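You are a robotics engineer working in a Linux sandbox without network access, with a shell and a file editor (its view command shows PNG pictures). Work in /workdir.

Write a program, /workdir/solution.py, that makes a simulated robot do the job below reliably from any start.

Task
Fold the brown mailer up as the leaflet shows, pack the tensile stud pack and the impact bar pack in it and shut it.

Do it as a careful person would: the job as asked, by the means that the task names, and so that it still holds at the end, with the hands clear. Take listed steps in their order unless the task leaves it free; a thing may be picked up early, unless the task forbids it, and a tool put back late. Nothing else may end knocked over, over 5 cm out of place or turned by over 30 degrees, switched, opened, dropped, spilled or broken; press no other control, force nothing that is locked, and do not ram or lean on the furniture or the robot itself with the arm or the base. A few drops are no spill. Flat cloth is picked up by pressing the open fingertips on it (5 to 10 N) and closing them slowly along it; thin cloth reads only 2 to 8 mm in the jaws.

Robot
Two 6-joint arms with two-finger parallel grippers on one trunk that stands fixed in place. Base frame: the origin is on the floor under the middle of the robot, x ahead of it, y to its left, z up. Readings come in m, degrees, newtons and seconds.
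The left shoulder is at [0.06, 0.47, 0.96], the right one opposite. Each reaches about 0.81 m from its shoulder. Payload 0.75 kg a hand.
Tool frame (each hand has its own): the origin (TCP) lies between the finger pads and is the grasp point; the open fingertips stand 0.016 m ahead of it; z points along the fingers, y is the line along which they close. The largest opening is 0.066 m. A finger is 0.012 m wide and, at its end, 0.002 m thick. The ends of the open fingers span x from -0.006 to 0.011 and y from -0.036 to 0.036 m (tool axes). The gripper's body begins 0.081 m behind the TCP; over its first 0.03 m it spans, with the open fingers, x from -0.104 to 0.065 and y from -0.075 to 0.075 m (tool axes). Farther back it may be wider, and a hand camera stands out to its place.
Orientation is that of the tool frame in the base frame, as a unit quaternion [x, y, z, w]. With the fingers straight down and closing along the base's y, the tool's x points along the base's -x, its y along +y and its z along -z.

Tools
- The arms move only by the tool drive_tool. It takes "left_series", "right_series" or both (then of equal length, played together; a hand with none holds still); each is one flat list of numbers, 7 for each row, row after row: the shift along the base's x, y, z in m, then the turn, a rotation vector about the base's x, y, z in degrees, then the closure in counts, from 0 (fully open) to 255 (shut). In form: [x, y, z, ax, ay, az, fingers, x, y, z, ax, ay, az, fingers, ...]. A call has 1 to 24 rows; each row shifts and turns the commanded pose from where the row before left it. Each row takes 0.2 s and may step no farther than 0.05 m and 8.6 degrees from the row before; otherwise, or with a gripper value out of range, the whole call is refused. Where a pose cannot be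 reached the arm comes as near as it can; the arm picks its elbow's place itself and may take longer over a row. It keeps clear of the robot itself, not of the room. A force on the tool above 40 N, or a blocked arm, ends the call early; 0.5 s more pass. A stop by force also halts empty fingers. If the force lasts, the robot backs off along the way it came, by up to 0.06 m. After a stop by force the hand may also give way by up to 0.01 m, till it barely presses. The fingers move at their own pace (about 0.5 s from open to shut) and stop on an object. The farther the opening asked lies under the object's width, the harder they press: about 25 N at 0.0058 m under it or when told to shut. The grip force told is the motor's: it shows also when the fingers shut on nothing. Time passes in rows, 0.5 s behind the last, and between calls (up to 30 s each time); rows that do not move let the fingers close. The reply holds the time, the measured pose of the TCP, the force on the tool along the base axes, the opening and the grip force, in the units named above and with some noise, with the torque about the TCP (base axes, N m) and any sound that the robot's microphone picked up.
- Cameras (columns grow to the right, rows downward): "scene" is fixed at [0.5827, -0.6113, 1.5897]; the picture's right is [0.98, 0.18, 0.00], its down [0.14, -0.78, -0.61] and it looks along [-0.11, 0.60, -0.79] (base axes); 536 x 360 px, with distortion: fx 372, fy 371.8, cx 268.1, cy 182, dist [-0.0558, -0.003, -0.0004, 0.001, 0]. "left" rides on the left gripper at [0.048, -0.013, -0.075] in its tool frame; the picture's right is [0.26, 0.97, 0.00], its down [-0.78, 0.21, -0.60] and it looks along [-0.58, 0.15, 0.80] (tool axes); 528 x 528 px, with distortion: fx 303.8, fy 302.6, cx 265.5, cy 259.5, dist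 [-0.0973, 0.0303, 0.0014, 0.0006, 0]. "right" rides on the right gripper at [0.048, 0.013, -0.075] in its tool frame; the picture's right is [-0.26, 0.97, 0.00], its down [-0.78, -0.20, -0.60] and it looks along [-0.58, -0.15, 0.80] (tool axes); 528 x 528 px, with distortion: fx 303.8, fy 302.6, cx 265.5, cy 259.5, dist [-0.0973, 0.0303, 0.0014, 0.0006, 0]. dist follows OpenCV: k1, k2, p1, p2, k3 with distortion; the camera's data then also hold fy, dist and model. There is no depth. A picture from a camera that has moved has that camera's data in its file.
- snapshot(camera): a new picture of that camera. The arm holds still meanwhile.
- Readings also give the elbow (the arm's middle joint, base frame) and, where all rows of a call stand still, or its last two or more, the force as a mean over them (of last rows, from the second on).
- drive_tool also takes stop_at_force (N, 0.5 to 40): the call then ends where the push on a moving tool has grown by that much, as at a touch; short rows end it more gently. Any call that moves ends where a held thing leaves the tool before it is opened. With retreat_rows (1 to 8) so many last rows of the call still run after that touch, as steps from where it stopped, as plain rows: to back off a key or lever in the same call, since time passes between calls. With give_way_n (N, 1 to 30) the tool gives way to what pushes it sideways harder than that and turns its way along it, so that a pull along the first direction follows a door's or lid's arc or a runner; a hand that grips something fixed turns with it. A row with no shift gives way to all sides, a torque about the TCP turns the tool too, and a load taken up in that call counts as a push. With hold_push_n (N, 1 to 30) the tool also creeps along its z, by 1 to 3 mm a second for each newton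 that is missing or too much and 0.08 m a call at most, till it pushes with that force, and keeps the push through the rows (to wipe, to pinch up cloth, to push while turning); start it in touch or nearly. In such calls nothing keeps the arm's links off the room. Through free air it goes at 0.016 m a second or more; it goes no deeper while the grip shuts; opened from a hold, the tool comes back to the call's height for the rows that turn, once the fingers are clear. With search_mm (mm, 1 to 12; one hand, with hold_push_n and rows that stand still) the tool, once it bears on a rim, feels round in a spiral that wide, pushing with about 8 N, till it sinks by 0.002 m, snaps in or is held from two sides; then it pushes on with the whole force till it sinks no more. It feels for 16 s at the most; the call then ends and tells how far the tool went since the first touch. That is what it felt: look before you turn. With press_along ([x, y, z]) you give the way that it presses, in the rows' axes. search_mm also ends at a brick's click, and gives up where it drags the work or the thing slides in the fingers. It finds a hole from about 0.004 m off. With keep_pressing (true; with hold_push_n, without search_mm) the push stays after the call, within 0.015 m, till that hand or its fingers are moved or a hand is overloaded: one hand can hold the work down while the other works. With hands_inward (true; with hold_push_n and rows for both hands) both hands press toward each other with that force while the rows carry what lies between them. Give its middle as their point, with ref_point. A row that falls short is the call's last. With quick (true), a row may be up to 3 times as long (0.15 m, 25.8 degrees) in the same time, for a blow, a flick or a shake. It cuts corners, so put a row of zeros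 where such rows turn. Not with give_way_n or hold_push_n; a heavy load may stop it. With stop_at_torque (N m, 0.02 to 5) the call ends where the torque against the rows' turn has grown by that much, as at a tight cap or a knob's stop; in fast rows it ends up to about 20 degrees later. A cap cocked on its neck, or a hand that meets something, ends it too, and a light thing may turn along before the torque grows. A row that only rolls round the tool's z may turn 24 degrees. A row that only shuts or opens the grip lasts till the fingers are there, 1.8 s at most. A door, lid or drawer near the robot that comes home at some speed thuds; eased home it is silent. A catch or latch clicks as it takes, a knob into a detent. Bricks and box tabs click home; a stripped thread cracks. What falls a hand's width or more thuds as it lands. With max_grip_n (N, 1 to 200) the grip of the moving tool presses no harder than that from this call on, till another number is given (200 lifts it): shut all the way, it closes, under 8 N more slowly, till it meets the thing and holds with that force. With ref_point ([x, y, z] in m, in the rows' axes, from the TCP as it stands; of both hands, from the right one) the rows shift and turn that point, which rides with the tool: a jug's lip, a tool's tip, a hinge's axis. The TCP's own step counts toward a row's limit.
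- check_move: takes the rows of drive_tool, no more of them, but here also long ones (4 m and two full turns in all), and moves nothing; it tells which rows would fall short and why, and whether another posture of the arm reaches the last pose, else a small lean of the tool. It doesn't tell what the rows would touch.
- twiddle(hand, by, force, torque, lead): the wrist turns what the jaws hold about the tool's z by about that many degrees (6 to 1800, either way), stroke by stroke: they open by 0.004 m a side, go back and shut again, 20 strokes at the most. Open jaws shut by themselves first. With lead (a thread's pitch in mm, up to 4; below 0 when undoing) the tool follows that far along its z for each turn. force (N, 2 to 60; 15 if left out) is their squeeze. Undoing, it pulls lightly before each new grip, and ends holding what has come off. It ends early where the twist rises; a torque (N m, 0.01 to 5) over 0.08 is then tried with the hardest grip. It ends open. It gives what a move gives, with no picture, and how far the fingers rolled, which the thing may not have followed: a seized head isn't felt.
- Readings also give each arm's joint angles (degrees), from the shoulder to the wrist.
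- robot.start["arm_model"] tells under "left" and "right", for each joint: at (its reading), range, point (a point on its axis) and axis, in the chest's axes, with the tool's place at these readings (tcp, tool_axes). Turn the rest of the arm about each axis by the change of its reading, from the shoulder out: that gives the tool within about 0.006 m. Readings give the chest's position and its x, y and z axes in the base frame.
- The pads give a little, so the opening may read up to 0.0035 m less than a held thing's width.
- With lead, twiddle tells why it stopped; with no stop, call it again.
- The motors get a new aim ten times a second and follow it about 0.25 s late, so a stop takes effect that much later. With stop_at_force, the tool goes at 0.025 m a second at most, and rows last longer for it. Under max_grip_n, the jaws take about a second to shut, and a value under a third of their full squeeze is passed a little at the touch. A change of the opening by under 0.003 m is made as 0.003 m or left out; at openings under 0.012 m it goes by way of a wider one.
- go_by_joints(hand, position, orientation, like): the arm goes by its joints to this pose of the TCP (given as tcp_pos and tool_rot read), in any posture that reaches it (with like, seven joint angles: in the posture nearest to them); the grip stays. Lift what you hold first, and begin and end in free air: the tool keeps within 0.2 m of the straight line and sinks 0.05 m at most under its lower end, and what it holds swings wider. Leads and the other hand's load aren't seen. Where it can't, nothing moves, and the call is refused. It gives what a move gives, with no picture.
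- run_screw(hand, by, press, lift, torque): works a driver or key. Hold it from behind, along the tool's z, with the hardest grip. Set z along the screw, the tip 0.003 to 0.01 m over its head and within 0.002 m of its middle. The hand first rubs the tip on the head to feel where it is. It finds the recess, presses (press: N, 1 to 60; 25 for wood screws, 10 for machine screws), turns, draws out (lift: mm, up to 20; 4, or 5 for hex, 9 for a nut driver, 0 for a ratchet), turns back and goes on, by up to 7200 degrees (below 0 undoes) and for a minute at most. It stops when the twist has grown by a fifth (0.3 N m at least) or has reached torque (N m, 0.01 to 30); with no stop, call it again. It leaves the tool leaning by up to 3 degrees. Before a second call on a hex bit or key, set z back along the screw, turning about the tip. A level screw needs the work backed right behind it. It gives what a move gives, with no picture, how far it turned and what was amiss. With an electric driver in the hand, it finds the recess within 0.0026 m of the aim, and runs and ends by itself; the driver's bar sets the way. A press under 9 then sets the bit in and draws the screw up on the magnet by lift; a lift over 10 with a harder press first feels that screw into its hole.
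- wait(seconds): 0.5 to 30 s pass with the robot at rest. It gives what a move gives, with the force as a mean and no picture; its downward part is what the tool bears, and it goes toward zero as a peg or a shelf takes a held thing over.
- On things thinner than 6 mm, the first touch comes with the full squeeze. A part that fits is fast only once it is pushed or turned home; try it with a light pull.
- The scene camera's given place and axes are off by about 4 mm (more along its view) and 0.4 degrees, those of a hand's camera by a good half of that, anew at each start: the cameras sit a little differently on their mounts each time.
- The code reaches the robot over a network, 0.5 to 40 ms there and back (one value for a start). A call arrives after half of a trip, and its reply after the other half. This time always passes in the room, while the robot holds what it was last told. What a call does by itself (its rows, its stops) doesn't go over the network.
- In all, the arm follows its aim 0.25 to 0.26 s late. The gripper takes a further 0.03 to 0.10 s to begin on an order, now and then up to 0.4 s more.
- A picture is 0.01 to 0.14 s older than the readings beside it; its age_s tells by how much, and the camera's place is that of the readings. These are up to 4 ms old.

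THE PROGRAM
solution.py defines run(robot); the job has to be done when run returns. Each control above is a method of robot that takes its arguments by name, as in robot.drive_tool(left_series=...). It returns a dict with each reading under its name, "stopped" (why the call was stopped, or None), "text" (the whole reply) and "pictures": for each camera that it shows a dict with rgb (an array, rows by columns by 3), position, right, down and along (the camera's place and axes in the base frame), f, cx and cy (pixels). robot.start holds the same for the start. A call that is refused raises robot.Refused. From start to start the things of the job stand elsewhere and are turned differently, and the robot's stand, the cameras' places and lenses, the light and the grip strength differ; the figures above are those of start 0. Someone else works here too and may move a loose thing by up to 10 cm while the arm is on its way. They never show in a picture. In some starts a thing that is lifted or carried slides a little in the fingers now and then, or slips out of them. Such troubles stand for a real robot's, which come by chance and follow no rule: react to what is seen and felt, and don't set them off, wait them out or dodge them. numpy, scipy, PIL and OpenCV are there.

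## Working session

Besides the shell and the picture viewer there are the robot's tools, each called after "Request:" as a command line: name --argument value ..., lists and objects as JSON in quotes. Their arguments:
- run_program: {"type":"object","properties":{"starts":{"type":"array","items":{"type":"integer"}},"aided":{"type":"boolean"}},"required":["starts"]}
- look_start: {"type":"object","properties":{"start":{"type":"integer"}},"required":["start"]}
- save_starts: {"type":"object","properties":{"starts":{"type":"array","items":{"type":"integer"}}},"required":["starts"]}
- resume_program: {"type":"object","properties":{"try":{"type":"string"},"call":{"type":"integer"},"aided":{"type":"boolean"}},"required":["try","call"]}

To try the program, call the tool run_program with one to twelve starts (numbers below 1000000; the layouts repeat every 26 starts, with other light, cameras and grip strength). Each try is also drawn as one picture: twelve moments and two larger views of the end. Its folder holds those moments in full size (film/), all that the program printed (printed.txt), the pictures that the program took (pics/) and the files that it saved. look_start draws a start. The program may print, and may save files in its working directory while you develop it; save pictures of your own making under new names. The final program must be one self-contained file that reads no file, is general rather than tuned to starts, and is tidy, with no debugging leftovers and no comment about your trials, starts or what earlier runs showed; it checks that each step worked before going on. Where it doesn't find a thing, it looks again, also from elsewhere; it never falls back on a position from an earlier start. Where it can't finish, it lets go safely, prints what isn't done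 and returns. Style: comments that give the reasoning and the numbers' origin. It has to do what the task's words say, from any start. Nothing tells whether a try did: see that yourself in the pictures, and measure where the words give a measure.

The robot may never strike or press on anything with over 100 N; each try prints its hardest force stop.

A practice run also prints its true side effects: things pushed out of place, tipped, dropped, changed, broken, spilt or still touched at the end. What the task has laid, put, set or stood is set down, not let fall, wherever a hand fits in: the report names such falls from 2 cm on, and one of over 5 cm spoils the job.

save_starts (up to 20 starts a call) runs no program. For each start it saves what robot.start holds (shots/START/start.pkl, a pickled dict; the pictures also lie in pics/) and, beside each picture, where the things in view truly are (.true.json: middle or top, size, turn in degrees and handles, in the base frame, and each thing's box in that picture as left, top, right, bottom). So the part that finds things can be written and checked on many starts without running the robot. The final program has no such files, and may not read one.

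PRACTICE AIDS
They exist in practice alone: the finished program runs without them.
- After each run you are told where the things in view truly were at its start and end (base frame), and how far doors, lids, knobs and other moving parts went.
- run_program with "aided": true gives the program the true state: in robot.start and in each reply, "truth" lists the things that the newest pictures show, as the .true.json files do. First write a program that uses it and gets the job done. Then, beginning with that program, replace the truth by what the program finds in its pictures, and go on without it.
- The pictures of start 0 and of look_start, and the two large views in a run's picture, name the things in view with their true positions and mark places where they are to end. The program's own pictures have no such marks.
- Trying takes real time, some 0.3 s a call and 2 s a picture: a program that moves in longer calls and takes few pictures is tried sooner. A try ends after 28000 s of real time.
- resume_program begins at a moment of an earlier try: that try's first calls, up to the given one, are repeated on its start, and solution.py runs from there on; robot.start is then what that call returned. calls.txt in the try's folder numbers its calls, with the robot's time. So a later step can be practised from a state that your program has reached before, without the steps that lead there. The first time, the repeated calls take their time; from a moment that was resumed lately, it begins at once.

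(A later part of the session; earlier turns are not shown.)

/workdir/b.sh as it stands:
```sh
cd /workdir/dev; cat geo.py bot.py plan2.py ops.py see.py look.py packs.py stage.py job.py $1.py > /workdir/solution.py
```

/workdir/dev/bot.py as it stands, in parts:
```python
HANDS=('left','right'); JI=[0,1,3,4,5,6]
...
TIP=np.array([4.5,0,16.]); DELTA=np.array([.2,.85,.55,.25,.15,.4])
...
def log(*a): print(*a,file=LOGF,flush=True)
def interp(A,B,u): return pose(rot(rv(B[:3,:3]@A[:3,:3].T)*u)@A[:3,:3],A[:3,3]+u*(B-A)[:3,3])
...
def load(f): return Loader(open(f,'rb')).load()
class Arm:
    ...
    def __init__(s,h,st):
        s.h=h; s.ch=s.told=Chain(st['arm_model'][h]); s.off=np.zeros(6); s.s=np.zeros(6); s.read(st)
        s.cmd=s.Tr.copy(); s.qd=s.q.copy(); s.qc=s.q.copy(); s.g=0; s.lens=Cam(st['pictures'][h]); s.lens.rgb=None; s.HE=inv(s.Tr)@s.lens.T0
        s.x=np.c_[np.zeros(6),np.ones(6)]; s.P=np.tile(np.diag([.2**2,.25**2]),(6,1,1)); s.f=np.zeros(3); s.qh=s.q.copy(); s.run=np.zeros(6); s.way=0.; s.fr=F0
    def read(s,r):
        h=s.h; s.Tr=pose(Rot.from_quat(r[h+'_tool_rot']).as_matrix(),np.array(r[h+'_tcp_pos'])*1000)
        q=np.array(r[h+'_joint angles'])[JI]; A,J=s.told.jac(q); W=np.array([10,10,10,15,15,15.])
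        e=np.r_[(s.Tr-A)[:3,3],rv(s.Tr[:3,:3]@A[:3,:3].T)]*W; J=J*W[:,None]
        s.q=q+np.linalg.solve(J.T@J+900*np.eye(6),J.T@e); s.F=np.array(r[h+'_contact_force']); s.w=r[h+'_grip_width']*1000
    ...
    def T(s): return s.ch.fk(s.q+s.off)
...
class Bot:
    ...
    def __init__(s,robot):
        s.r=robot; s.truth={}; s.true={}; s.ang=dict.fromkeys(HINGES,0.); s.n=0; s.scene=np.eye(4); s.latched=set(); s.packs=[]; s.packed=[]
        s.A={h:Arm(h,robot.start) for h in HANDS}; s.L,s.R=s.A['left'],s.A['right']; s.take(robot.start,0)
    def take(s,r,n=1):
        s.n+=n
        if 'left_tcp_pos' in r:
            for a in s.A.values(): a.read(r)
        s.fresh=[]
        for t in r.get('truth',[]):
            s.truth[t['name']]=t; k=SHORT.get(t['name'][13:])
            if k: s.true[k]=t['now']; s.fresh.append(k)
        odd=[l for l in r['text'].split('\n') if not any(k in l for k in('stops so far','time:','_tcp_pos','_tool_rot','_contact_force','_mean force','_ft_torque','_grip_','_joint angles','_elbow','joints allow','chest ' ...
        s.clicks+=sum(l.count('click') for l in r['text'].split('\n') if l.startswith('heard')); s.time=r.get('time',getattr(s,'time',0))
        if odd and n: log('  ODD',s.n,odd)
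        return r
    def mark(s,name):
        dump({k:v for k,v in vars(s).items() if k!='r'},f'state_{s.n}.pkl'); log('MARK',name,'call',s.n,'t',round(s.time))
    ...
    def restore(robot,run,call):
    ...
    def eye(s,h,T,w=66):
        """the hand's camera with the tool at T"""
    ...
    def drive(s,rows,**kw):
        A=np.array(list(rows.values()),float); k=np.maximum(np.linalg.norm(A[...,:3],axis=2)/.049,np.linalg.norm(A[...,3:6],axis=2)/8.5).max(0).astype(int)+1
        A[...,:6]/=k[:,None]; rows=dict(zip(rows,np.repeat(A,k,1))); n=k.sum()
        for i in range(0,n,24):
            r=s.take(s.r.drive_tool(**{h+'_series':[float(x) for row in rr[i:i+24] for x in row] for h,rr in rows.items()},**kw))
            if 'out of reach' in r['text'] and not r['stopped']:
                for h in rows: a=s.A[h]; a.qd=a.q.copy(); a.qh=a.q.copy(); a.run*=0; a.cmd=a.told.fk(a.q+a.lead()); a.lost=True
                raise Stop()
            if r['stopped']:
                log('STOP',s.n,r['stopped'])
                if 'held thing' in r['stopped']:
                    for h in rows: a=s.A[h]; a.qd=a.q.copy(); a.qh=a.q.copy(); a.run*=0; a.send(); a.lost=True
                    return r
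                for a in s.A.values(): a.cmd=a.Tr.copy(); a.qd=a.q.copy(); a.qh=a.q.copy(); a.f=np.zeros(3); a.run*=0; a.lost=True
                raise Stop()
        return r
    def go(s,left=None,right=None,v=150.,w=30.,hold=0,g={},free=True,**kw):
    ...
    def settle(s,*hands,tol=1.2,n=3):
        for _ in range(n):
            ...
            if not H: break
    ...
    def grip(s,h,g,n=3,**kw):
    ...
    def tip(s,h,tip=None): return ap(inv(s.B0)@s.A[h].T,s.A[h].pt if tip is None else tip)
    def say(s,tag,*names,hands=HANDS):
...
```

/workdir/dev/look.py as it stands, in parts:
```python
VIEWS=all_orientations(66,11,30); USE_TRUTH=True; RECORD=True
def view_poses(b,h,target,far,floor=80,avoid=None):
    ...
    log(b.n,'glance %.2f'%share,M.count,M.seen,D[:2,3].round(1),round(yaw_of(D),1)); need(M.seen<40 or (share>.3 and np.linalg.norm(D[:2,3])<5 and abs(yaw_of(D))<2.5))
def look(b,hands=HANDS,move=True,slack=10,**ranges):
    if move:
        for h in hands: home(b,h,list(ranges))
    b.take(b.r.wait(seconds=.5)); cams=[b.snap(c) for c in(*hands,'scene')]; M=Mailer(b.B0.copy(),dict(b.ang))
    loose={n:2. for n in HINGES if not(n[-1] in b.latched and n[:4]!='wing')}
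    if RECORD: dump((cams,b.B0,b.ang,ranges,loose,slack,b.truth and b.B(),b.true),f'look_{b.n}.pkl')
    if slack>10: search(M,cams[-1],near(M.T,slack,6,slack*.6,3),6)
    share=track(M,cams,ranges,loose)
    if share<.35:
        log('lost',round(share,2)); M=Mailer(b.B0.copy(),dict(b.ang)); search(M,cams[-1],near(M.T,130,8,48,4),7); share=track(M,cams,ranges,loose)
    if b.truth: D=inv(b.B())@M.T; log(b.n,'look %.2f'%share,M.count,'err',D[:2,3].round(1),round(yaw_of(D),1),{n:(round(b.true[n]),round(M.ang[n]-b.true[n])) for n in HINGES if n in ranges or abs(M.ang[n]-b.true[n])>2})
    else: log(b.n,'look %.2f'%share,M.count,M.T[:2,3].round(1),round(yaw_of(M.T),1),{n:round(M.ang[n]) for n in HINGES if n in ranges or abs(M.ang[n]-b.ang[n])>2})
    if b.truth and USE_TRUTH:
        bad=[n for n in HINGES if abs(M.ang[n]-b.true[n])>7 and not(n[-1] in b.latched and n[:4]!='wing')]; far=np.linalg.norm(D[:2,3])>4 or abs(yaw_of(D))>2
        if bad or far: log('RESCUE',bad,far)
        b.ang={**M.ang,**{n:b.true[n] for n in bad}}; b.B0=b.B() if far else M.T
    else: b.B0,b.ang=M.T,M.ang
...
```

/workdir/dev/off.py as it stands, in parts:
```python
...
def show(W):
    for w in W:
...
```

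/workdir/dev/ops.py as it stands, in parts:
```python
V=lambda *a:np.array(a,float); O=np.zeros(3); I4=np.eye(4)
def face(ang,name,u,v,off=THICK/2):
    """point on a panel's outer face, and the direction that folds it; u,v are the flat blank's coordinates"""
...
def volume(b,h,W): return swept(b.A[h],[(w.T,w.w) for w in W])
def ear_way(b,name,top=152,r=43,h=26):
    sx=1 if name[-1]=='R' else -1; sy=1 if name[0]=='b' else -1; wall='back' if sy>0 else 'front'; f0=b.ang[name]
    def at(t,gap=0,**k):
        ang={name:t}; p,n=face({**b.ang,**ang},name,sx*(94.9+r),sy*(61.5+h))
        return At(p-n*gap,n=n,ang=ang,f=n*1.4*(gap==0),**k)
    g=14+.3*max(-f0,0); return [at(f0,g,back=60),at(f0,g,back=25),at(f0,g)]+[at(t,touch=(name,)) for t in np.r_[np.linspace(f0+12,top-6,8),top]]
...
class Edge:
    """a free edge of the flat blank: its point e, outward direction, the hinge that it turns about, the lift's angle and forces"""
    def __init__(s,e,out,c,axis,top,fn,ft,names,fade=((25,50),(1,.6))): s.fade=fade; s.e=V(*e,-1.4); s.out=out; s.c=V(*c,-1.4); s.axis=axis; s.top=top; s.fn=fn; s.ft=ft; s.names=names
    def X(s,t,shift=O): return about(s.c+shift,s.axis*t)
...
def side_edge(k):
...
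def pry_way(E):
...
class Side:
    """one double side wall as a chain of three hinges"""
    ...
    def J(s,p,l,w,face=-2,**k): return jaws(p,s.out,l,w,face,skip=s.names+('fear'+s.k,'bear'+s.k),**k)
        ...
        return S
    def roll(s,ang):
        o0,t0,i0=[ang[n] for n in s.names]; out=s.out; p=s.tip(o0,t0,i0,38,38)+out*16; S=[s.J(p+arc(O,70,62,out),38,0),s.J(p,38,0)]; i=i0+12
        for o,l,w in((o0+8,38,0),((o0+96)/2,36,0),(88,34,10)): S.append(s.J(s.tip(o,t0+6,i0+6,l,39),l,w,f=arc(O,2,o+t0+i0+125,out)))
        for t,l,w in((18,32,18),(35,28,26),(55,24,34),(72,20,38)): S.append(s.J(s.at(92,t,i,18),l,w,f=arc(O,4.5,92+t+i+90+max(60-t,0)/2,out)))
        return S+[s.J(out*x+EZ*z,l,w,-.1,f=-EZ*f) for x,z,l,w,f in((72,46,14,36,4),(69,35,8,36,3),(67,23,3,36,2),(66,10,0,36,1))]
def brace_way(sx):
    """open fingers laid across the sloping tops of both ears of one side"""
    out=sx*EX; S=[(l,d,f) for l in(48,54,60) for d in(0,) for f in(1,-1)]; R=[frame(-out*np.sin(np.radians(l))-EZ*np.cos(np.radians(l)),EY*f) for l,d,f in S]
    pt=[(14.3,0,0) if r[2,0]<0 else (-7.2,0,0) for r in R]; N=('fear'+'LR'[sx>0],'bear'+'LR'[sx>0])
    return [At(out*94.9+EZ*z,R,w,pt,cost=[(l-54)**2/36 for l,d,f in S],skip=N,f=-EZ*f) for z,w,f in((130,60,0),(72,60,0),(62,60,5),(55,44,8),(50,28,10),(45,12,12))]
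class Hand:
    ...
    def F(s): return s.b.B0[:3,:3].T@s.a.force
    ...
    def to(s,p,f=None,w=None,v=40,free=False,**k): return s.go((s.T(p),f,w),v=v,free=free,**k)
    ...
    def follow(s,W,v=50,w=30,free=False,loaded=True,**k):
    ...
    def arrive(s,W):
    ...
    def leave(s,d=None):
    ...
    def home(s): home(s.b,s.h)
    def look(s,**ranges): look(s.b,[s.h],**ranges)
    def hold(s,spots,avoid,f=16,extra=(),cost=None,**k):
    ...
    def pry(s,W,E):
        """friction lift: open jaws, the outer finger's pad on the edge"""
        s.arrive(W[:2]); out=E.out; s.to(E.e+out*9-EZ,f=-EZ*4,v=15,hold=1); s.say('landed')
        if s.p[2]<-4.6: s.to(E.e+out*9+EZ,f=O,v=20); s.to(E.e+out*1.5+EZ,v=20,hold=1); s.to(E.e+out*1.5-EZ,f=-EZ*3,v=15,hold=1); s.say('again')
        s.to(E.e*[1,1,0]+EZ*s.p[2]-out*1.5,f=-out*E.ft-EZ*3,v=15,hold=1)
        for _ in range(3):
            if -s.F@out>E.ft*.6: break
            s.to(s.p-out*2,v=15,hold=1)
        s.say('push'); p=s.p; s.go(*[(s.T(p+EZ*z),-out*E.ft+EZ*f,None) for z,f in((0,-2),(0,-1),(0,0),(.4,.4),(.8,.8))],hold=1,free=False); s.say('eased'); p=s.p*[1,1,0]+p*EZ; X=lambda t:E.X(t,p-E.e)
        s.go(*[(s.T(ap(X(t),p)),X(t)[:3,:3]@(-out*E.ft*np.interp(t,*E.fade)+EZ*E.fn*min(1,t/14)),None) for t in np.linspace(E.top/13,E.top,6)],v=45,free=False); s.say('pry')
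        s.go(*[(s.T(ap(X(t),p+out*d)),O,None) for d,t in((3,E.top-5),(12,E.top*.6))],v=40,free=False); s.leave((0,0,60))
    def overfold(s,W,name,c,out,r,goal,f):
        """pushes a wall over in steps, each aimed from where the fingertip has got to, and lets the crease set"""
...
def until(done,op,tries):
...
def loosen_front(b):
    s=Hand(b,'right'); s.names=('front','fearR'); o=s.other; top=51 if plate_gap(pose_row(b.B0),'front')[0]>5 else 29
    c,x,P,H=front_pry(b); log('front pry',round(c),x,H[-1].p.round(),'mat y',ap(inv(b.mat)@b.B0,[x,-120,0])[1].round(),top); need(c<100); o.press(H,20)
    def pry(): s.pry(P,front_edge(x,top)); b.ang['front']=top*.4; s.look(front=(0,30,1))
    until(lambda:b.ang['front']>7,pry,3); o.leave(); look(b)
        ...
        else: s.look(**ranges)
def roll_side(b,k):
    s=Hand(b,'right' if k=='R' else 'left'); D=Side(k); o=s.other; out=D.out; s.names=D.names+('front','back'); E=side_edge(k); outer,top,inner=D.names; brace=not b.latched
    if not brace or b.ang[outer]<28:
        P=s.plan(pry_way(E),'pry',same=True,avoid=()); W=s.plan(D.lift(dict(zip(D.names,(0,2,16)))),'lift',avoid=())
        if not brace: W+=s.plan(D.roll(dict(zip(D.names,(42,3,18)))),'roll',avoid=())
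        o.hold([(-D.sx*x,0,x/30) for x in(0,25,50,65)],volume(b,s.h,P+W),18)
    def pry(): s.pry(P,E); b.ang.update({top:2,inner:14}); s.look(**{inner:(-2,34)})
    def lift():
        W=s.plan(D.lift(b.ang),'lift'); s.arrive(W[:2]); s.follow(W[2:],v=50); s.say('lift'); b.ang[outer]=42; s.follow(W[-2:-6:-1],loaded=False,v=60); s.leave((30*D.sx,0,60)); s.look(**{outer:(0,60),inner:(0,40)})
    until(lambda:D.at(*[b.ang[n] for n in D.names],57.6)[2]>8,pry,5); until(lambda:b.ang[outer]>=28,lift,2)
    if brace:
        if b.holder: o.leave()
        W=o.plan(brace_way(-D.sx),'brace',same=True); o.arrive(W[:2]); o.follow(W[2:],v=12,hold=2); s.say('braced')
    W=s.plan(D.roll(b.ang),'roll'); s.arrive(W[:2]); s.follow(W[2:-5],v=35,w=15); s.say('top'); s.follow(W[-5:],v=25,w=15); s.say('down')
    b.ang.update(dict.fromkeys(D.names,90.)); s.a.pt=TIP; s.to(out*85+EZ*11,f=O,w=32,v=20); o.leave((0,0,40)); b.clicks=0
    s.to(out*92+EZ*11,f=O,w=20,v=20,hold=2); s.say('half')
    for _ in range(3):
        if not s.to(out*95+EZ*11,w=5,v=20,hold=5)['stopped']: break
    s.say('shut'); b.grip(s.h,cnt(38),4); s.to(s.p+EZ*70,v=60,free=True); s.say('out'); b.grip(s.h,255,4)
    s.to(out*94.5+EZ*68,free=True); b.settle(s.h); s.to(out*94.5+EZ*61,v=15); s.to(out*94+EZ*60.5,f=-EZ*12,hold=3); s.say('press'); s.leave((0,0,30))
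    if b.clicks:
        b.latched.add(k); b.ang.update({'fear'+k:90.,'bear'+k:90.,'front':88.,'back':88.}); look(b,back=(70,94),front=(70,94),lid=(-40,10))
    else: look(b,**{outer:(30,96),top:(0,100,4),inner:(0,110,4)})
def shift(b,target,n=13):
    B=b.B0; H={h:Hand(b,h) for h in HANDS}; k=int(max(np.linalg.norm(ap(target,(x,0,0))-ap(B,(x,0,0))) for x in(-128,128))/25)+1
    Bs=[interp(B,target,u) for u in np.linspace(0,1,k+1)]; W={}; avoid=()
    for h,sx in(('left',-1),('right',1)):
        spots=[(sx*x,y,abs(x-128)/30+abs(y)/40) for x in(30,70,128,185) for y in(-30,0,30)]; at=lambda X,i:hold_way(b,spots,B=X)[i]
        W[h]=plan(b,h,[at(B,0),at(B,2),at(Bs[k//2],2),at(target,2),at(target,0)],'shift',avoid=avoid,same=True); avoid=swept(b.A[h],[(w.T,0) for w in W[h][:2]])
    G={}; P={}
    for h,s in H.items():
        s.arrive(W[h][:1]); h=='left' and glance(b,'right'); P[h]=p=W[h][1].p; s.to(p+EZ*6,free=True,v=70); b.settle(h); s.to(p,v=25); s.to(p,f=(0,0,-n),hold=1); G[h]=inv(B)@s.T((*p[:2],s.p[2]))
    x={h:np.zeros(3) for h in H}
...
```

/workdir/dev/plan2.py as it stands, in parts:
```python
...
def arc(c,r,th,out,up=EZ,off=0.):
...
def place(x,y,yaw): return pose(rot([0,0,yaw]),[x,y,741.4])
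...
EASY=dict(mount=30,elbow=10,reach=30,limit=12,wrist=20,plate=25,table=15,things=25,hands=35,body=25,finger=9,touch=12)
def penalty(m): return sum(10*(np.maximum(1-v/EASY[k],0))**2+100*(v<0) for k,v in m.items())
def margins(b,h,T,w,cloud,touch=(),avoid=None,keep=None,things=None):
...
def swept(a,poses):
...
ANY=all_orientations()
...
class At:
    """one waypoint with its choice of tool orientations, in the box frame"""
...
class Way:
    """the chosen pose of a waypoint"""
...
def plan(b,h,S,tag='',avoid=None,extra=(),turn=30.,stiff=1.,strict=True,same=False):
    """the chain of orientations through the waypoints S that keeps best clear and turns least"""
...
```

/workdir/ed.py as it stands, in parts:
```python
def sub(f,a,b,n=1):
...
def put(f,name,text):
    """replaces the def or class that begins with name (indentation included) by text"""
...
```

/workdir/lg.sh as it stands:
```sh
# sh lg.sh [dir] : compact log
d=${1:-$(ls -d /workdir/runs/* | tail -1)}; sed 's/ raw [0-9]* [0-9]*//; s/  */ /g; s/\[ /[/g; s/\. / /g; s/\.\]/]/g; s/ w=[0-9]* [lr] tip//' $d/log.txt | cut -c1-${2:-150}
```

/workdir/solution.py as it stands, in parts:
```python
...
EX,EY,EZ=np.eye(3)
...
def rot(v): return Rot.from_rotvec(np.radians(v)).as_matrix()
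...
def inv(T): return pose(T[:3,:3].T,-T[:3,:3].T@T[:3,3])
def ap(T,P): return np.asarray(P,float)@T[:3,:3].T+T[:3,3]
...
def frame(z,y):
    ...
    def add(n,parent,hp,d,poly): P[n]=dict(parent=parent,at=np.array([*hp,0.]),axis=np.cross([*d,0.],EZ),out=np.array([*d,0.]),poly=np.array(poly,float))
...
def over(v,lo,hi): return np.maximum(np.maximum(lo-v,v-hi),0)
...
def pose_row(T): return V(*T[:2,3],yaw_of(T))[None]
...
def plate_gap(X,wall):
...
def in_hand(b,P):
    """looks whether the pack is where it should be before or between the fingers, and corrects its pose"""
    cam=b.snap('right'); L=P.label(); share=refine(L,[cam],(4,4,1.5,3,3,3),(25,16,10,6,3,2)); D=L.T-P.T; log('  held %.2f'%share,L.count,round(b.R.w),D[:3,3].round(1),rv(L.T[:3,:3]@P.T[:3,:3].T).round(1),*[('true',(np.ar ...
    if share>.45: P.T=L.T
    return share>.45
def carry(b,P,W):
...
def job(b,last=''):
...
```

```bash
cd /workdir; mkdir -p old/dev3; cp dev/*.py old/dev3/; cat > /tmp/ed1.py <<'E'
exec(open('/workdir/ed.py').read())
sub('plan2.py',"def penalty(m): return sum(10*(np.maximum(1-v/EASY[k],0))**2+100*(v<0) for k,v in m.items())","def penalty(m): return sum(10*(np.maximum(1-v/EASY[k],0))**2+100*(v<-5*(k=='finger')) for k,v in m.items())")
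put('ops.py','def ear_way(','''
def ear_way(b,name,top=152,r=43):
    sx=1 if name[-1]=='R' else -1; sy=1 if name[0]=='b' else -1; f0=b.ang[name]
    def at(t,gap=0,**k):
        ang={name:t}; p,n=face({**b.ang,**ang},name,sx*(94.9+r),sy*(61.5+np.interp(t,(40,100),(16,26))))
        return At(p-n*gap,n=n,ang=ang,f=n*1.4*(gap==0),cost=(over(ANY[:,:,2]@n,.2,1)/.25)**2*(t<75 and gap==0),**k)
    g=14+.3*max(-f0,0); return [at(f0,g,back=60),at(f0,g,back=25),at(f0,g)]+[at(t,touch=(name,)) for t in np.r_[np.linspace(f0+12,top-6,8),top]]
''')
put('ops.py','def brace_way(','''
def brace_way(sx,states):
    """open fingers laid across the sloping corners of both ears of one side, for these angles of the front and back wall, heights above them and forces"""
    out=sx*EX; S=[(l,f) for l in(48,54,60) for f in(1,-1)]; R=np.array([frame(-out*np.sin(np.radians(l))-EZ*np.cos(np.radians(l)),EY*f) for l,f in S])
    pt=[(14.3,0,0) if r[2,0]<0 else (-7.2,0,0) for r in R]; N=('fear'+'LR'[sx>0],'bear'+'LR'[sx>0])
    def at(front,back,up,f):
        a,c=[arc(out*94.9+EY*sy*61.5,48.8,t,sy*EY,off=-44) for sy,t in((-1,front),(1,back))]; d=c-a
        return At((a+c)/2+EZ*up,rot(EX*np.degrees(np.arctan2(d[2],d[1])))@R,min(66,np.linalg.norm(d)-16),pt,cost=[(l-54)**2/36 for l,_ in S],skip=N,f=-EZ*f)
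    return [at(*s) for s in states]
def brace(b,o,s,goal=87.3):
    walls=lambda:V(b.ang['front'],b.ang['back']); sx=-1 if o.h=='left' else 1; t=walls()
    W=o.plan(brace_way(sx,[(*t,70,0),(*t,9,0),(*t,0,4),(*t,0,10),(goal,goal,0,10)]),'brace',same=True); o.arrive(W[:2]); o.follow(W[2:4],v=12,hold=2); o.names=('front','back','fearL','bearL'); o.say('on',True)
    for k in range(4):
        s.look(move=False,loose=dict(front=3.,back=3.)); t=walls(); log('   walls',t.round(1),b.true and (b.true['front'],b.true['back']))
        if abs(t-goal).max()<1.5: break
        n=int(abs(t-goal).max()/3)+1; S=[Way(b,a,W[0].i) for a in brace_way(sx,[(*(t+(goal-t)*u),0,10) for u in np.linspace(0,1,n+1)])]; X=inv(S[0].T)@o.a.goal; dw=o.a.width-S[0].w
        o.go(*[(w.T@X,w.f,np.clip(w.w+dw,0,66)) for w in S[1:]],v=12,hold=3,free=False); b.ang.update(front=goal,back=goal); o.say('braced',True)
''')
put('ops.py','    def roll(s,ang)','''
    def roll(s,ang):
        o0,t0,i0=[ang[n] for n in s.names]; out=s.out; p=s.tip(o0,t0,i0,38,38)+arc(O,15,o0+t0+i0-90,out); S=[s.J(p+arc(O,70,62,out),38,0),s.J(p,38,0)]; i=i0+12
        for o,l,w in((o0+8,38,0),((o0+96)/2,36,0),(88,34,10)): o=min(o,max(o0+8,190-t0-i0)); S.append(s.J(s.tip(o,t0+6,i0+6,l,39),l,w,f=arc(O,2,o+t0+i0+125,out)))
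        for t,l,w in((18,32,18),(35,28,26),(55,24,34),(72,20,38)):
            t=min(max(t,t0+6),118-i); S.append(s.J(s.at(92,t,i,18),l,w,f=arc(O,4.5,92+t+i+90+max(60-t,0)/2,out)))
        return S+[s.J(out*x+EZ*z,l,w,-.1,f=-EZ*f) for x,z,l,w,f in((72,46,14,36,4),(69,35,8,36,3),(67,23,3,36,2),(66,10,0,36,1))]
    def leaving(s): return [s.J(s.out*37+EZ*z,0,66,-.1) for z in(12,80)]
''')
put('ops.py','def roll_side(','''
def roll_side(b,k):
    s=Hand(b,'right' if k=='R' else 'left'); D=Side(k); o=s.other; out=D.out; s.names=D.names+('front','back'); E=side_edge(k); outer,top,inner=D.names; first=not b.latched
    def hold(W): o.hold([(-D.sx*x,0,x/30) for x in(0,25,50,65)],volume(b,s.h,W),18)
    if not first or b.ang[outer]<28:
        P=s.plan(pry_way(E),'pry',same=True,avoid=()); W=s.plan(D.lift(dict(zip(D.names,(0,2,16)))),'lift',avoid=())
        if not first: W+=s.plan(D.roll(dict(zip(D.names,(42,3,18)))),'roll',avoid=())
        hold(P+W)
    def pry(): s.pry(P,E); b.ang.update({top:2,inner:14}); s.look(**{inner:(-2,34)})
    def lift():
        W=s.plan(D.lift(b.ang),'lift'); s.arrive(W[:2]); s.follow(W[2:],v=50); s.say('lift'); b.ang[outer]=42; s.follow(W[-2:-6:-1],loaded=False,v=60); s.leave((30*D.sx,0,60)); s.look(focus=('front','back')*first,**{outer:(0,60),inner:(0,40)})
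    until(lambda:D.at(*[b.ang[n] for n in D.names],57.6)[2]>8,pry,5); until(lambda:b.ang[outer]>=28,lift,2)
    if first:
        if b.holder: o.leave()
        b.mark('brace'); brace(b,o,s)
    W=s.plan(D.roll(b.ang),'roll'); s.arrive(W[:2]); s.follow(W[2:-5],v=35,w=15); s.say('top'); s.follow(W[-5:],v=25,w=15); s.say('down')
    b.ang.update(dict.fromkeys(D.names,90.)); s.a.pt=TIP; s.to(out*85+EZ*11,f=O,w=32,v=20); b.clicks=0
    s.to(out*92+EZ*11,f=O,w=20,v=20,hold=2); s.say('half')
    for _ in range(3):
        if not s.to(out*95+EZ*11,w=5,v=20,hold=5)['stopped']: break
    s.say('shut'); s.to(s.p-EZ*3,f=-EZ*6,v=8,hold=2); s.say('slid'); s.to(s.p,f=O)
    if first and not b.clicks:
        o.leave((0,0,40)); hold(s.plan(D.leaving(),avoid=(),same=True,strict=False)); s.say('holding')
    for x,w in((91,24),(83,42),(74,60)): s.to(out*x+EZ*12,w=w,v=30)
    s.to(out*74+EZ*85,v=60,free=True); s.say('out',True); b.grip(s.h,255,4)
    if not b.clicks:
        s.to(out*94.5+EZ*68,free=True); b.settle(s.h); s.to(out*94.5+EZ*61,v=15); s.to(out*94+EZ*60.5,f=-EZ*12,hold=3); s.say('press'); s.leave((0,0,30))
    o.leave((0,0,40))
    if b.clicks:
        b.latched.add(k); b.ang.update({'fear'+k:90.,'bear'+k:90.,'front':88.,'back':88.}); look(b,back=(70,94),front=(70,94),lid=(-40,10))
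    else: b.ang.update({outer:52,top:37,inner:69,'front':85,'back':81}); look(b,**{outer:(30,96),top:(0,100,4),inner:(0,110,4)})
''')
sub('ops.py',"v=45,free=False); s.say('pry')","""v=45,free=False); s.say('pry')
        short=np.degrees(np.linalg.norm(s.aim-s.p)/np.linalg.norm((E.e-E.c)@np.cross(np.eye(3),E.axis)))
        if E.insist and short>4: t=E.top+short; s.go((s.T(ap(X(t),p)),X(t)[:3,:3]@(-out*E.ft*np.interp(t,*E.fade)+EZ*E.fn*1.2),None),v=45,free=False); s.say('more')""")
sub('ops.py',"def __init__(s,e,out,c,axis,top,fn,ft,names,fade=((25,50),(1,.6))): s.fade=fade;","def __init__(s,e,out,c,axis,top,fn,ft,names,fade=((25,50),(1,.6))): s.insist=names==('front',) and top<45; s.fade=fade;")
sub('ops.py',"top=51 if plate_gap(pose_row(b.B0),'front')[0]>5 else 29","top=51 if plate_gap(pose_row(b.B0),'front')[0]>5 else 36")
sub('ops.py',"def look(s,**ranges): look(s.b,[s.h],**ranges)","def look(s,**k): look(s.b,[s.h],**k)")
sub('look.py',"def look(b,hands=HANDS,move=True,slack=10,**ranges):","def look(b,hands=HANDS,move=True,slack=10,focus=(),loose={},**ranges):")
sub('look.py',"home(b,h,list(ranges))","home(b,h,[*ranges,*focus])")
sub('look.py',"loose={n:2. for n in HINGES if not(n[-1] in b.latched and n[:4]!='wing')}","loose={**{n:2. for n in HINGES if not(n[-1] in b.latched and n[:4]!='wing')},**loose}")
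sub('look.py',"USE_TRUTH=True","USE_TRUTH=False")
sub('packs.py',"if share>.45: P.T=L.T\n    return share>.45","if share>.3: P.T=L.T\n    return share>.3")
sub('bot.py',"log('STOP',s.n,r['stopped'])","log('STOP',s.n,r['stopped'][:60],[(a.F.round(),(a.Tr-a.cmd)[:3,3].round()) for a in s.A.values()])")
sub('bot.py',"if odd and n: log('  ODD',s.n,odd)","if odd and n and not r.get('stopped'): log('  ODD',s.n,odd)")
E
python /tmp/ed1.py; cat > dev/e56.py <<'E'
def main(robot):
    b=Bot.restore(robot,'092_start38',403); job(b,'sideL')
E
sh b.sh e56; python -c "import ast;ast.parse(open('/workdir/solution.py').read())"; cat > /tmp/e2.py <<'E'
exec(open('/workdir/dev/off.py').read())
def restored(run,call):
    b=Bot.__new__(Bot); vars(b).update(load(f'/workdir/runs/{run}/state_{call}.pkl')); return b
b=restored('092_start42',515); b.B0=place(345,125,-94)
W=plan(b,'right',ear_way(b,'fearR'),'f',avoid=()); show(W[2:8])
b=restored('092_start38',403); t=(73,66)
W=plan(b,'left',brace_way(-1,[(*t,70,0),(*t,9,0),(*t,0,4),(87,87,0,10)]),'b',same=True); show(W); print([w.w for w in W])
D=Side('R'); W=plan(b,'right',D.roll(dict(zip(D.names,(52,37,69)))),'r',avoid=()); show(W); W=plan(b,'right',D.leaving(),'r',avoid=(),same=True); show(W)
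E
OMP_NUM_THREADS=1 python /tmp/e2.py
```

```text
plan f right 15 {'plate': 12, 'finger': 1, 'touch': 7}
    [139. -81.  14.] lean 54 az 0 camx [ 0.4 -0.7 -0.6] q [  57.   38.  120.  138.   36. -117.] {'plate': 12, 'finger': 1}
    [138. -58.  16.] lean 54 az 0 camx [ 0.4 -0.7 -0.6] q [  54.   38.  118.  132.   35. -112.] {'touch': 7}
    [134. -44.  18.] lean 54 az 0 camx [ 0.4 -0.7 -0.6] q [  53.   39.  115.  128.   34. -109.] {}
    [125. -33.  21.] lean 54 az 0 camx [ 0.4 -0.7 -0.6] q [  52.   40.  112.  124.   33. -105.] {}
    [113. -25.  25.] lean 54 az 0 camx [ 0.4 -0.7 -0.6] q [  52.   40.  109.  120.   32. -101.] {}
    [ 99. -22.  29.] lean 54 az 0 camx [ 0.4 -0.7 -0.6] q [ 53.  41. 105. 117.  30. -97.] {}
plan b left 0 {}
    [-95.   4. 131.] lean 54 az -178 camx [ 0.6 -0.   0.8] q [ 30.  17. 125.  90.  41.  47.] {}
    [-95.   4.  70.] lean 54 az -178 camx [ 0.6 -0.   0.8] q [ 30.  28. 125. 102.  42.  31.] {}
    [-95.   4.  61.] lean 54 az -178 camx [ 0.6 -0.   0.8] q [ 30.  29. 125. 104.  43.  29.] {}
    [-95.   0.  51.] lean 54 az -180 camx [0.6 0.  0.8] q [ 30.  31. 124. 104.  44.  30.] {}
[np.float64(58.901012827343905), np.float64(58.901012827343905), np.float64(58.901012827343905), np.float64(24.228590270908825)]
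plan r right 6 {}
    [156.   0. 138.] lean 38 az 0 camx [ 0. -1.  0.] q [ 35.  20. 105.  49.  44.  -2.] {}
    [123.   0.  76.] lean 38 az 0 camx [ 0. -1.  0.] q [ 39.  30. 102.  56.  38.  -8.] {}
    [108.   0.  60.] lean 38 az 0 camx [ 0. -1.  0.] q [ 41.  33. 100.  57.  36.  -8.] {}
    [93.  0. 60.] lean 36 az 0 camx [ 0. -1.  0.] q [43. 34. 97. 51. 36. -1.] {}
    [83.  0. 58.] lean 34 az 0 camx [ 0. -1.  0.] q [44. 35. 95. 47. 36.  4.] {}
    [76.  0. 56.] lean 32 az 0 camx [ 0. -1.  0.] q [45. 36. 93. 43. 36.  9.] {}
    [76.  0. 56.] lean 29 az -19 camx [-0.1 -1.  -0.1] q [49. 33. 98. 31. 25. 22.] {}
    [76.  0. 56.] lean 26 az -21 camx [-0.1 -1.  -0.1] q [50. 33. 96. 21. 28. 31.] {}
    [76.  0. 56.] lean 22 az -25 camx [-0.1 -1.  -0.1] q [51. 34. 93. 13. 32. 39.] {}
    [72.  0. 46.] lean 17 az -33 camx [-0.  -1.  -0.2] q [53. 37. 87.  4. 39. 47.] {}
    [69.  0. 35.] lean 12 az -49 camx [-0.  -1.  -0.2] q [55. 41. 82. -3. 46. 53.] {}
    [67.  0. 23.] lean 9 az -72 camx [-0.  -1.  -0.2] q [56. 44. 76. -7. 51. 56.] {}
    [66.  0. 10.] lean 9 az -90 camx [ 0.  -1.  -0.2] q [57. 47. 73. -9. 54. 58.] {}
plan r right 0 {}
    [37.  0. 12.] lean 0 az -180 camx [0. 1. 0.] q [  56.   52.   62.   -0.   65. -128.] {}
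    [37.  0. 80.] lean 0 az -180 camx [0. 1. 0.] q [  56.   46.   60.   -0.   73. -128.] {}Traceback (most recent call last):
  File "/tmp/ed1.py", line 80, in <module>
    sub('packs.py',"if share>.45: P.T=L.T\n    return share>.45","if share>.3: P.T=L.T\n    return share>.3")
    ~~~^^^^^^^^^^^^^^^^^^^^^^^^^^^^^^^^^^^^^^^^^^^^^^^^^^^^^^^^^^^^^^^^^^^^^^^^^^^^^^^^^^^^^^^^^^^^^^^^^^^^^^
  File "<string>", line 2, in sub
AssertionError: ('packs.py', 'if share>.45: P.T=L.T\n    return share>.45')
```

```bash
cd /workdir; cat > /tmp/ed2.py <<'E'
exec(open('/workdir/ed.py').read())
sub('job.py',"if share>.45: P.T=L.T\n    return share>.45","if share>.3: P.T=L.T\n    return share>.3")
sub('bot.py',"log('STOP',s.n,r['stopped'])","log('STOP',s.n,r['stopped'][:60],[(a.F.round(),(a.Tr-a.cmd)[:3,3].round()) for a in s.A.values()])")
sub('bot.py',"if odd and n: log('  ODD',s.n,odd)","if odd and n and not r.get('stopped'): log('  ODD',s.n,odd)")
sub('ops.py',"(40,100),(16,26)","(40,100),(20,26)")
put('ops.py','    def leaving(','')
sub('ops.py',"def hold(W): o.hold([(-D.sx*x,0,x/30) for x in(0,25,50,65)],volume(b,s.h,W),18)","def hold(room): o.hold([(-D.sx*x,0,x/30) for x in(0,25,50,65)],room,18)")
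sub('ops.py',"        hold(P+W)","        hold(volume(b,s.h,P+W))")
sub('ops.py',"hold(s.plan(D.leaving(),avoid=(),same=True,strict=False))","hold(swept(s.a,[(s.T(out*74+EZ*z),60) for z in(12,85)]))")
E
python /tmp/ed2.py; sh b.sh e56; OMP_NUM_THREADS=1 python /tmp/e2.py | head -8
```

```text
plan f right 13 {'plate': 12, 'finger': 2}
    [139. -81.  18.] lean 54 az 0 camx [ 0.4 -0.7 -0.6] q [  57.   37.  120.  138.   35. -116.] {'plate': 12, 'finger': 2}
    [138. -59.  20.] lean 54 az 0 camx [ 0.4 -0.7 -0.6] q [  54.   38.  118.  131.   35. -112.] {}
    [134. -45.  22.] lean 54 az 0 camx [ 0.4 -0.7 -0.6] q [  53.   38.  115.  127.   34. -109.] {}
    [125. -33.  25.] lean 54 az 0 camx [ 0.4 -0.7 -0.6] q [  52.   39.  112.  123.   33. -105.] {}
    [113. -25.  27.] lean 54 az 0 camx [ 0.4 -0.7 -0.6] q [  52.   40.  109.  120.   32. -101.] {}
    [ 99. -22.  30.] lean 54 az 0 camx [ 0.4 -0.7 -0.6] q [ 53.  41. 105. 117.  30. -97.] {}
plan b left 0 {}Traceback (most recent call last):
  File "/tmp/e2.py", line 8, in <module>
    D=Side('R'); W=plan(b,'right',D.roll(dict(zip(D.names,(52,37,69)))),'r',avoid=()); show(W); W=plan(b,'right',D.leaving(),'r',avoid=(),same=True); show(W)
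                                                                                                                 ^^^^^^^^^
AttributeError: 'Side' object has no attribute 'leaving'
```

Request:
resume_program --try "092_start38" --call 403 --aided true

```text
start 38: the program ran to its end; ended at 1200 s after 280 calls; force stops 0; side effects: none; picture: runs/093_start38/film.png
truly, at the start (base frame, m): brown mailer middle [0.276, 0.062, 0.741], turned -38.0 degrees; tensile stud pack middle [0.641, -0.17, 0.756], turned -107.0 degrees; brown mailer inside top [0.278, 0.066, 0.743], turned -38.0 degrees; impact bar pack middle [0.549, -0.141, 0.756], turned -107.0 degrees; brown mailer right front ear middle [0.318, -0.083, 0.741], turned to -0.0 degrees (shut 90.0, open 0.0); brown mailer right inner wall middle [0.429, -0.056, 0.741], turned to 0.0 degrees (shut 90.0, open 0.0); brown mailer back wall middle [0.332, 0.135, 0.741], turned to -0.0 degrees (shut 90.0, open 0.0); brown mailer right wall top middle [0.403, -0.036, 0.741], turned to 0.0 degrees (shut 90.0, open 0.0); brown mailer left outer wall middle [0.175, 0.141, 0.741], turned to 0.0 degrees (shut 90.0, open 0.0); brown mailer left back ear middle [0.234, 0.208, 0.741], turned to 0.0 degrees (shut 90.0, open 0.0); brown mailer front wall middle [0.221, -0.009, 0.741], turned to 0.0 degrees (shut 90.0, open 0.0); brown mailer right outer wall middle [0.377, -0.016, 0.741], turned to 0.0 degrees (shut 90.0, open 0.0); brown mailer left wall top middle [0.149, 0.161, 0.741], turned to 0.0 degrees (shut 90.0, open 0.0); dispatch board middle [0.595, -0.155, 0.744], turned -107.0 degrees; brown mailer left front ear middle [0.124, 0.066, 0.741], turned to -0.0 degrees (shut 90.0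, open 0.0); brown mailer lid middle [0.386, 0.205, 0.741], turned to -0.0 degrees (shut 90.0, open 0.0)
truly, at the end (base frame, m): brown mailer middle [0.362, 0.004, 0.741], turned -86.0 degrees; tensile stud pack middle [0.606, -0.214, 0.756], turned -122.0 degrees; brown mailer inside top [0.366, 0.004, 0.743], turned -86.0 degrees; impact bar pack middle [0.55, -0.141, 0.756], turned -107.0 degrees; brown mailer right lid wing middle [0.444, -0.1, 0.86], turned to 0.6 degrees (shut 90.0, open 0.0); brown mailer right wall top middle [0.368, -0.091, 0.8], turned to 94.7 degrees (shut 90.0, open 0.0); brown mailer right outer wall middle [0.368, -0.094, 0.771], turned to 89.6 degrees (shut 90.0, open 0.0); brown mailer right back ear middle [0.401, -0.089, 0.769], turned to 89.6 degrees (shut 90.0, open 0.0); brown mailer left lid wing middle [0.431, 0.118, 0.86], turned to -0.9 degrees (shut 90.0, open 0.0); brown mailer right inner wall middle [0.367, -0.087, 0.771], turned to 84.5 degrees (shut 90.0, open 0.0); brown mailer right front ear middle [0.334, -0.093, 0.77], turned to 89.5 degrees (shut 90.0, open 0.0); brown mailer tuck flap middle [0.459, 0.01, 0.942], turned to -0.3 degrees (shut 90.0, open 0.0); brown mailer lid middle [0.437, 0.009, 0.859], turned to -15.1 degrees (shut 90.0, open 0.0); brown mailer left inner wall middle [0.35, 0.197, 0.743], turned to -0.0 degrees (shut 90.0, open 0.0); brown mailer left wall top middle [0.352, 0.165, 0.742], turned to 0.2 degrees (shut 90.0, open 0.0); brown mailer left back ear middle [0.39, 0.11, 0.769], turned to 71.2 degrees (shut 90.0, open 0.0)
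truly, parts that move: brown mailer right front ear turns from 90 (shut) to 0 (open) degrees: -0 at the start, -21.8 to 152.1 on the way, 89.5 at the end; brown mailer right inner wall turns from 90 (shut) to 0 (open) degrees: 0 at the start, 0 to 105.2 on the way, 84.5 at the end; brown mailer back wall turns from 90 (shut) to 0 (open) degrees: -0 at the start, -0 to 143.2 on the way, 90.7 at the end; brown mailer right wall top turns from 90 (shut) to 0 (open) degrees: 0 at the start, -0.1 to 98.3 on the way, 94.7 at the end; brown mailer left outer wall turns from 90 (shut) to 0 (open) degrees: 0 at the start, 0 to 3.7 on the way, 0.6 at the end; brown mailer left back ear turns from 90 (shut) to 0 (open) degrees: 0 at the start, -18.4 to 153.5 on the way, 71.2 at the end; brown mailer front wall turns from 90 (shut) to 0 (open) degrees: 0 at the start, 0 to 144.3 on the way, 90.3 at the end; brown mailer right outer wall turns from 90 (shut) to 0 (open) degrees: 0 at the start, 0 to 90.4 on the way, 89.6 at the end
```

```bash
cd /workdir; sh lg.sh runs/093_start38 250 | grep -vE 'off aim|glance|^plan' | sed 's/ err [^P]*P / P /' | cut -c1-190 | head -90
```

```text
MARK sideR call 403 t 768
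===== sideR 0
412 hold [0.9 0.4 3.8] P [0.5 0.2 -17.9] box [-2 1 -0] -85.0 0
417 landed [232.3 -1.2 -0.4] P [-1.9 2 -8.3] box [-2 1 -0] -85.0 0 outerR=0.5 topR=-0.0 innerR=-0.0 front=73.4 back=65.8
418 push [222.1 -0.6 -0.6] P [-10.3 0.9 -2.9] box [-2 1 -0] -85.0 0 outerR=0.5 topR=-0.1 innerR=-0.0 front=73.4 back=65.8
419 eased [221.6 -0.7 0.2] P [-7.8 -1.3 4 ] box [-2 1 -0] -85.0 0 outerR=0.8 topR=-0.1 innerR=-0.0 front=73.4 back=65.8
420 pry [192.3 -1 51.6] P [-3.1 -0.5 -3.7] box [-2 1 -0] -85.0 0 outerR=2.6 topR=15.2 innerR=44.3 front=73.4 back=65.8
427 look 0.90 375 err [1.6 -0.4] -0.7 {'innerR': (18, -2)}
433 lift [78.6 -0.9 96.6] P [-0.5 -0.3 -2.4] box [-2 0 -0] -85.0 0 outerR=86.7 topR=9.8 innerR=32.1 front=73.4 back=65.8
439 look 0.90 374 err [0.9 -0.9] -0.6 {'outerR': (40, 0), 'innerR': (19, 1)}
MARK brace call 440 t 832
446 on [-94.3 5.8 62.5] P [1.7 1.1 -10.7] box [-1 1 -0] -85.0 0 front=76.7 back=65.6 fearL=98.0 bearL=92.4
449 look 0.92 434 err [1.7 -1.1] -0.6 {'fearR': (91, -2), 'wingR': (1, 2)}
 walls [76.4 64.8] (76.7, 65.6)
451 braced [-95.9 0.2 53.5] P [-0.3 -0.6 -9.3] box [-2 1 -0] -85.0 0 front=85.1 back=85.3 fearL=97.6 bearL=91.2
454 look 0.89 298 err [1.7 -1.1] -0.6 {'fearR': (91, -3), 'wingR': (1, 2)}
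 walls [84.5 84.1] (85.1, 85.3)
456 braced [-95.8 -0.3 51.3] P [0.2 -0.1 -8.8] box [-2 1 -0] -85.0 0 front=87.8 back=87.7 fearL=97.6 bearL=91.3
459 look 0.91 381 err [1.1 -1.3] -0.7 {'lid': (-16, 2), 'fearR': (91, -4)}
 walls [86.6 85.9] (87.8, 87.7)
463 top [73.5 -0 65.4] P [-2.4 1.7 -9.4] box [-2 1 -0] -85.0 0 outerR=90.4 topR=54.5 innerR=39.0 front=87.9 back=87.7?
464 down [64.2 0.8 13.2] P [5.1 -4.1 1.7] box [-2 1 -0] -85.0 0 outerR=88.8 topR=98.3 innerR=53.2 front=88.0 back=87.9
STOP 466 stopped in row 4 (right hand): the held thing left the tool; [(array([-1., 0., 0]), array([2., -5., 8])), (array([-2., -2., 1]), array([-6., -6., -19]))]
466 half [88.2 -0.4 14.9] P [0 0 0] box [-4 1 -0] -85.0 0 outerR=88.9 topR=79.8 innerR=87.6 front=88.5 back=88.7
467 shut [89.1 0.6 15 ] P [1.1 0.1 -2.5] box [-8 2 1] -85.0 0 outerR=89.8 topR=75.1 innerR=105.2 front=88.4 back=86.8
468 slid [87.7 1.2 14.3] P [-3.2 3.2 -13.3] box [-9 2 -0] -85.0 0 outerR=89.8 topR=77.1 innerR=103.2 front=88.6 back=86.8
484 hold [-52.4 -2.5 3.6] P [17.2 12.8 -33.5] box [-15 0 2] -86.0 1 front=88.7 back=86.6 fearL=96.2 bearL=91.8
484 holding [82 -1 16.7] P [-2.3 3.7 -6.7] box [-15 0 2] -86.0 1 outerR=89.8 topR=76.0 innerR=104.3 front=88.7 back=86.6
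489 out [73.2 -3.3 78.4] P [1 0.1 0.8] box [-15 0 -0] -86.0 0 outerR=89.6 topR=78.3 innerR=100.9 front=88.5 back=83.6
496 press [98.5 -8.2 40.1] P [0.1 0.7 -2.5] box [-15 0 -0] -86.0 0 outerR=89.6 topR=78.4 innerR=100.8 front=88.4 back=83.7
505 look 0.84 437 err [1.9 -0.3] -0.1 {'lid': (-16, 2), 'fearR': (90, -3), 'outerR': (90, 2), 'topR': (78, -58), 'innerR': (101, -38)}
MARK sideR call 505 t 923
===== sideR 1
MARK brace call 505 t 923
513 on [-95.5 2.2 53.1] P [3.4 2.2 -13.3] box [-2 0 -0] -86.0 0 front=89.4 back=83.9 fearL=96.4 bearL=92.5
516 look 0.88 276 err [2.1 -1.3] 0.1 {'back': (84, -2), 'lid': (-16, 2), 'fearR': (90, -3), 'topR': (79, -58), 'innerR': (100, -37), 'wingR': (1, 3)}
 walls [89.3 81.7] (89.4, 83.9)
518 braced [-96.9 0.8 52.2] P [0.3 -0.3 -7.4] box [-2 1 1] -86.0 0 front=87.4 back=88.3 fearL=95.5 bearL=90.8
521 look 0.85 351 err [2 -0.8] -0.1 {'lid': (-16, 2), 'bearL': (91, 2), 'fearR': (90, -3), 'topR': (79, -57), 'innerR': (100, -37)}
 walls [86.4 86.3] (87.4, 88.3)
 ODD 526 ['heard: click, click']
526 top [65.2 0.9 74 ] P [-2.6 6 -16.6] box [15 2 -0] -84.0 0 outerR=89.5 topR=87.7 innerR=91.6 front=88.9 back=88.3?
527 down [49.9 -5.1 23.5] P [0.1 3.6 -9.5] box [16 2 -0] -84.0 0 outerR=89.5 topR=93.7 innerR=85.7 front=89.3 back=90.3
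529 half [86 -2.4 14.5] P [3.7 -1.3 0.2] box [26 3 -0] -83.0 0 outerR=89.6 topR=93.6 innerR=85.7 front=89.7 back=91.3
530 shut [92.6 -1.3 12.6] P [-0.8 1.4 -1.5] box [26 3 1] -83.0 0 outerR=89.6 topR=93.6 innerR=85.7 front=89.7 back=91.3?
531 slid [92.7 -4.1 5.8] P [1.7 -1 -0.2] box [26 3 -0] -83.0 0 outerR=89.6 topR=93.6 innerR=85.7 front=89.7 back=91.3?
551 look 0.90 593 err [2.2 -0.8] -0.1 {'back': (91, -2), 'lid': (-15, 3), 'fearL': (78, 18), 'bearL': (74, 17), 'fearR': (90, -3), 'outerR': (90, 0), 'topR': (94, -48), 'innerR': (86, -39)}
MARK sideR call 551 t 994
===== sideR 2
MARK brace call 551 t 994
560 on [-98.7 1.2 49.5] P [1.2 -1 -10.7] box [-2 1 1] -84.0 0 front=91.3 back=91.3 fearL=79.1 bearL=75.0
563 look 0.90 387 err [2.1 -1 ] -0.2 {'back': (91, -3), 'lid': (-15, 3), 'fearL': (79, 16), 'bearL': (75, 16), 'fearR': (90, -3), 'topR': (94, -48), 'innerR': (86, -40)}
 walls [89.5 88.7] (91.3, 91.3)
565 braced [-99.7 0.8 50.4] P [1.7 -0.8 -8.3] box [-2 1 1] -84.0 0 front=89.5 back=90.2 fearL=78.2 bearL=74.2
568 look 0.88 341 err [1.4 -0.7] -0.1 {'back': (90, -3), 'lid': (-15, 3), 'fearL': (78, 16), 'bearL': (74, 17), 'fearR': (90, -3), 'topR': (94, -50), 'innerR': (86, -42), 'wingR': (1, 2)}
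 walls [87.8 87.3] (89.5, 90.2)
571 top [58.6 -0.1 75.4] P [5.2 -0.1 -7.8] box [11 1 1] -83.0 0 outerR=89.5 topR=94.8 innerR=84.5 front=90.2 back=90.2?
572 down [52.7 -5.3 17.1] P [3.9 0.6 -2.8] box [22 0 -0] -83.0 0 outerR=89.6 topR=94.8 innerR=84.5 front=90.4 back=91.3
574 half [87.2 -0.9 13.2] P [2.3 -1.1 3.5] box [29 1 1] -81.0 0 outerR=89.6 topR=94.8 innerR=84.5 front=90.4 back=91.3
575 shut [92.8 0.3 12.2] P [-0.1 0.4 1.4] box [29 1 1] -81.0 0 outerR=89.6 topR=94.8 innerR=84.5 front=90.4 back=91.3
576 slid [93.8 -1.9 4.4] P [0.8 -0.8 1 ] box [29 1 1] -81.0 0 outerR=89.6 topR=94.8 innerR=84.5 front=90.4 back=91.3?
597 look 0.90 512 err [2.6 -0.8] -0.7 {'back': (91, -2), 'lid': (-15, 3), 'fearL': (78, 15), 'bearL': (71, 18), 'fearR': (90, -3), 'outerR': (90, 0), 'topR': (95, -42), 'innerR': (84, -33)}
MARK sideR call 597 t 1068
===== sideR 3
position sides [(365, 35, -86)]
move left 1 {} [365 35] -86
611 pinched [-27.3 -60.4 36.7] P [-2.8 -1.2 3 ] box [-2 1 1] -82.0 0
612 moved [-30 -61.6 36.6] P [-2.1 -1.4 3.3] box [-4 -1 1] -87.0 0
620 look 0.90 579 err [2.4 -0.8] -0.9 {'lid': (-15, 2), 'fearL': (78, 13), 'bearL': (71, 18), 'fearR': (90, -3), 'topR': (95, -43), 'innerR': (84, -33)}
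moved [-1.66 -1.55] -1.9434781386043427
MARK brace call 620 t 1113
627 on [-94.6 0.3 50.4] P [-0.7 -0.4 -9.4] box [-2 1 1] -87.0 0 front=91.3 back=91.2 fearL=79.3 bearL=71.2
630 look 0.88 382 err [2.2 -1 ] -0.9 {'back': (91, -3), 'lid': (-15, 3), 'tuck': (0, 2), 'fearL': (79, 11), 'bearL': (71, 18), 'fearR': (90, -3), 'topR': (95, -43), 'innerR': (84, -33)}
 walls [89.9 88.6] (91.3, 91.2)
632 braced [-97.4 0 50.6] P [0.7 -0.2 -6.3] box [-2 -0 2] -87.0 1 front=90.3 back=90.7 fearL=75.8 bearL=68.6
635 look 0.88 359 err [0.7 -0.3] -0.9 {'front': (90, -2), 'back': (91, -4), 'lid': (-15, 4), 'tuck': (0, 3), 'fearL': (76, 15), 'bearL': (68, 20), 'wingL': (-1, 3), 'fearR': (90, -3), 'topR'
 walls [88.2 86.9] (90.3, 90.7)
640 top [70.2 3.5 67.5] P [-1.4 3 -7.7] box [31 3 1] -87.0 0 outerR=89.5 topR=94.8 innerR=84.5 front=90.4 back=90.6?
641 down [67.2 0 9.6] P [-1.8 1.1 -1 ] box [34 3 1] -86.0 0 outerR=89.6 topR=94.8 innerR=84.5 front=90.4 back=90.7
643 half [91.8 0.2 12.3] P [-2.8 2.3 -3.2] box [34 3 1] -86.0 0 outerR=89.6 topR=94.8 innerR=84.5 front=90.4 back=90.7
644 shut [94.6 0.2 12.1] P [-0.5 0.6 -2.2] box [34 3 1] -86.0 0 outerR=89.6 topR=94.8 innerR=84.5 front=90.4 back=90.7
645 slid [97 -1.2 4.5] P [-0.4 0.2 -4.3] box [34 3 -0] -86.0 0 outerR=89.6 topR=94.8 innerR=84.5 front=90.4 back=90.7
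662 hold [-56 9.7 13 ] P [20.9 12.1 -49.1] box [34 3 -0] -86.0 0 front=91.3 back=90.7 fearL=56.0 bearL=68.1
662 holding [96.6 -0.8 4.4] P [0.3 -0.1 -2.2] box [34 3 -0] -86.0 0 outerR=89.6 topR=94.8 innerR=84.5 front=91.3 back=90.7
667 out [71.6 -2.8 85.5] P [-1.7 2.4 -2.3] box [40 -0 6] -86.0 3 outerR=89.6 topR=94.8 innerR=84.5 front=90.4 back=90.7?
674 press [98.5 -6 48.1] P [0.7 -0.4 -1.6] box [40 -0 7] -86.0 4 outerR=89.6 topR=94.7 innerR=84.5 front=90.1 back=90.7
683 look 0.86 628 err [1.5 -1.1] -0.8 {'lid': (-15, 2), 'fearL': (75, 14), 'bearL': (71, 17), 'fearR': (90, -3), 'outerR': (90, -1), 'topR': (95, -57), 'innerR': (84, -36)}
GAVE UP sideR {'innerR': 84, 'back': 91, 'topR': 95, 'front': 90, 'outerR': 90, 'lid': -15}
STOPPED line 1171, in main line 1163, in job line 1153, in step line 683, in need
```

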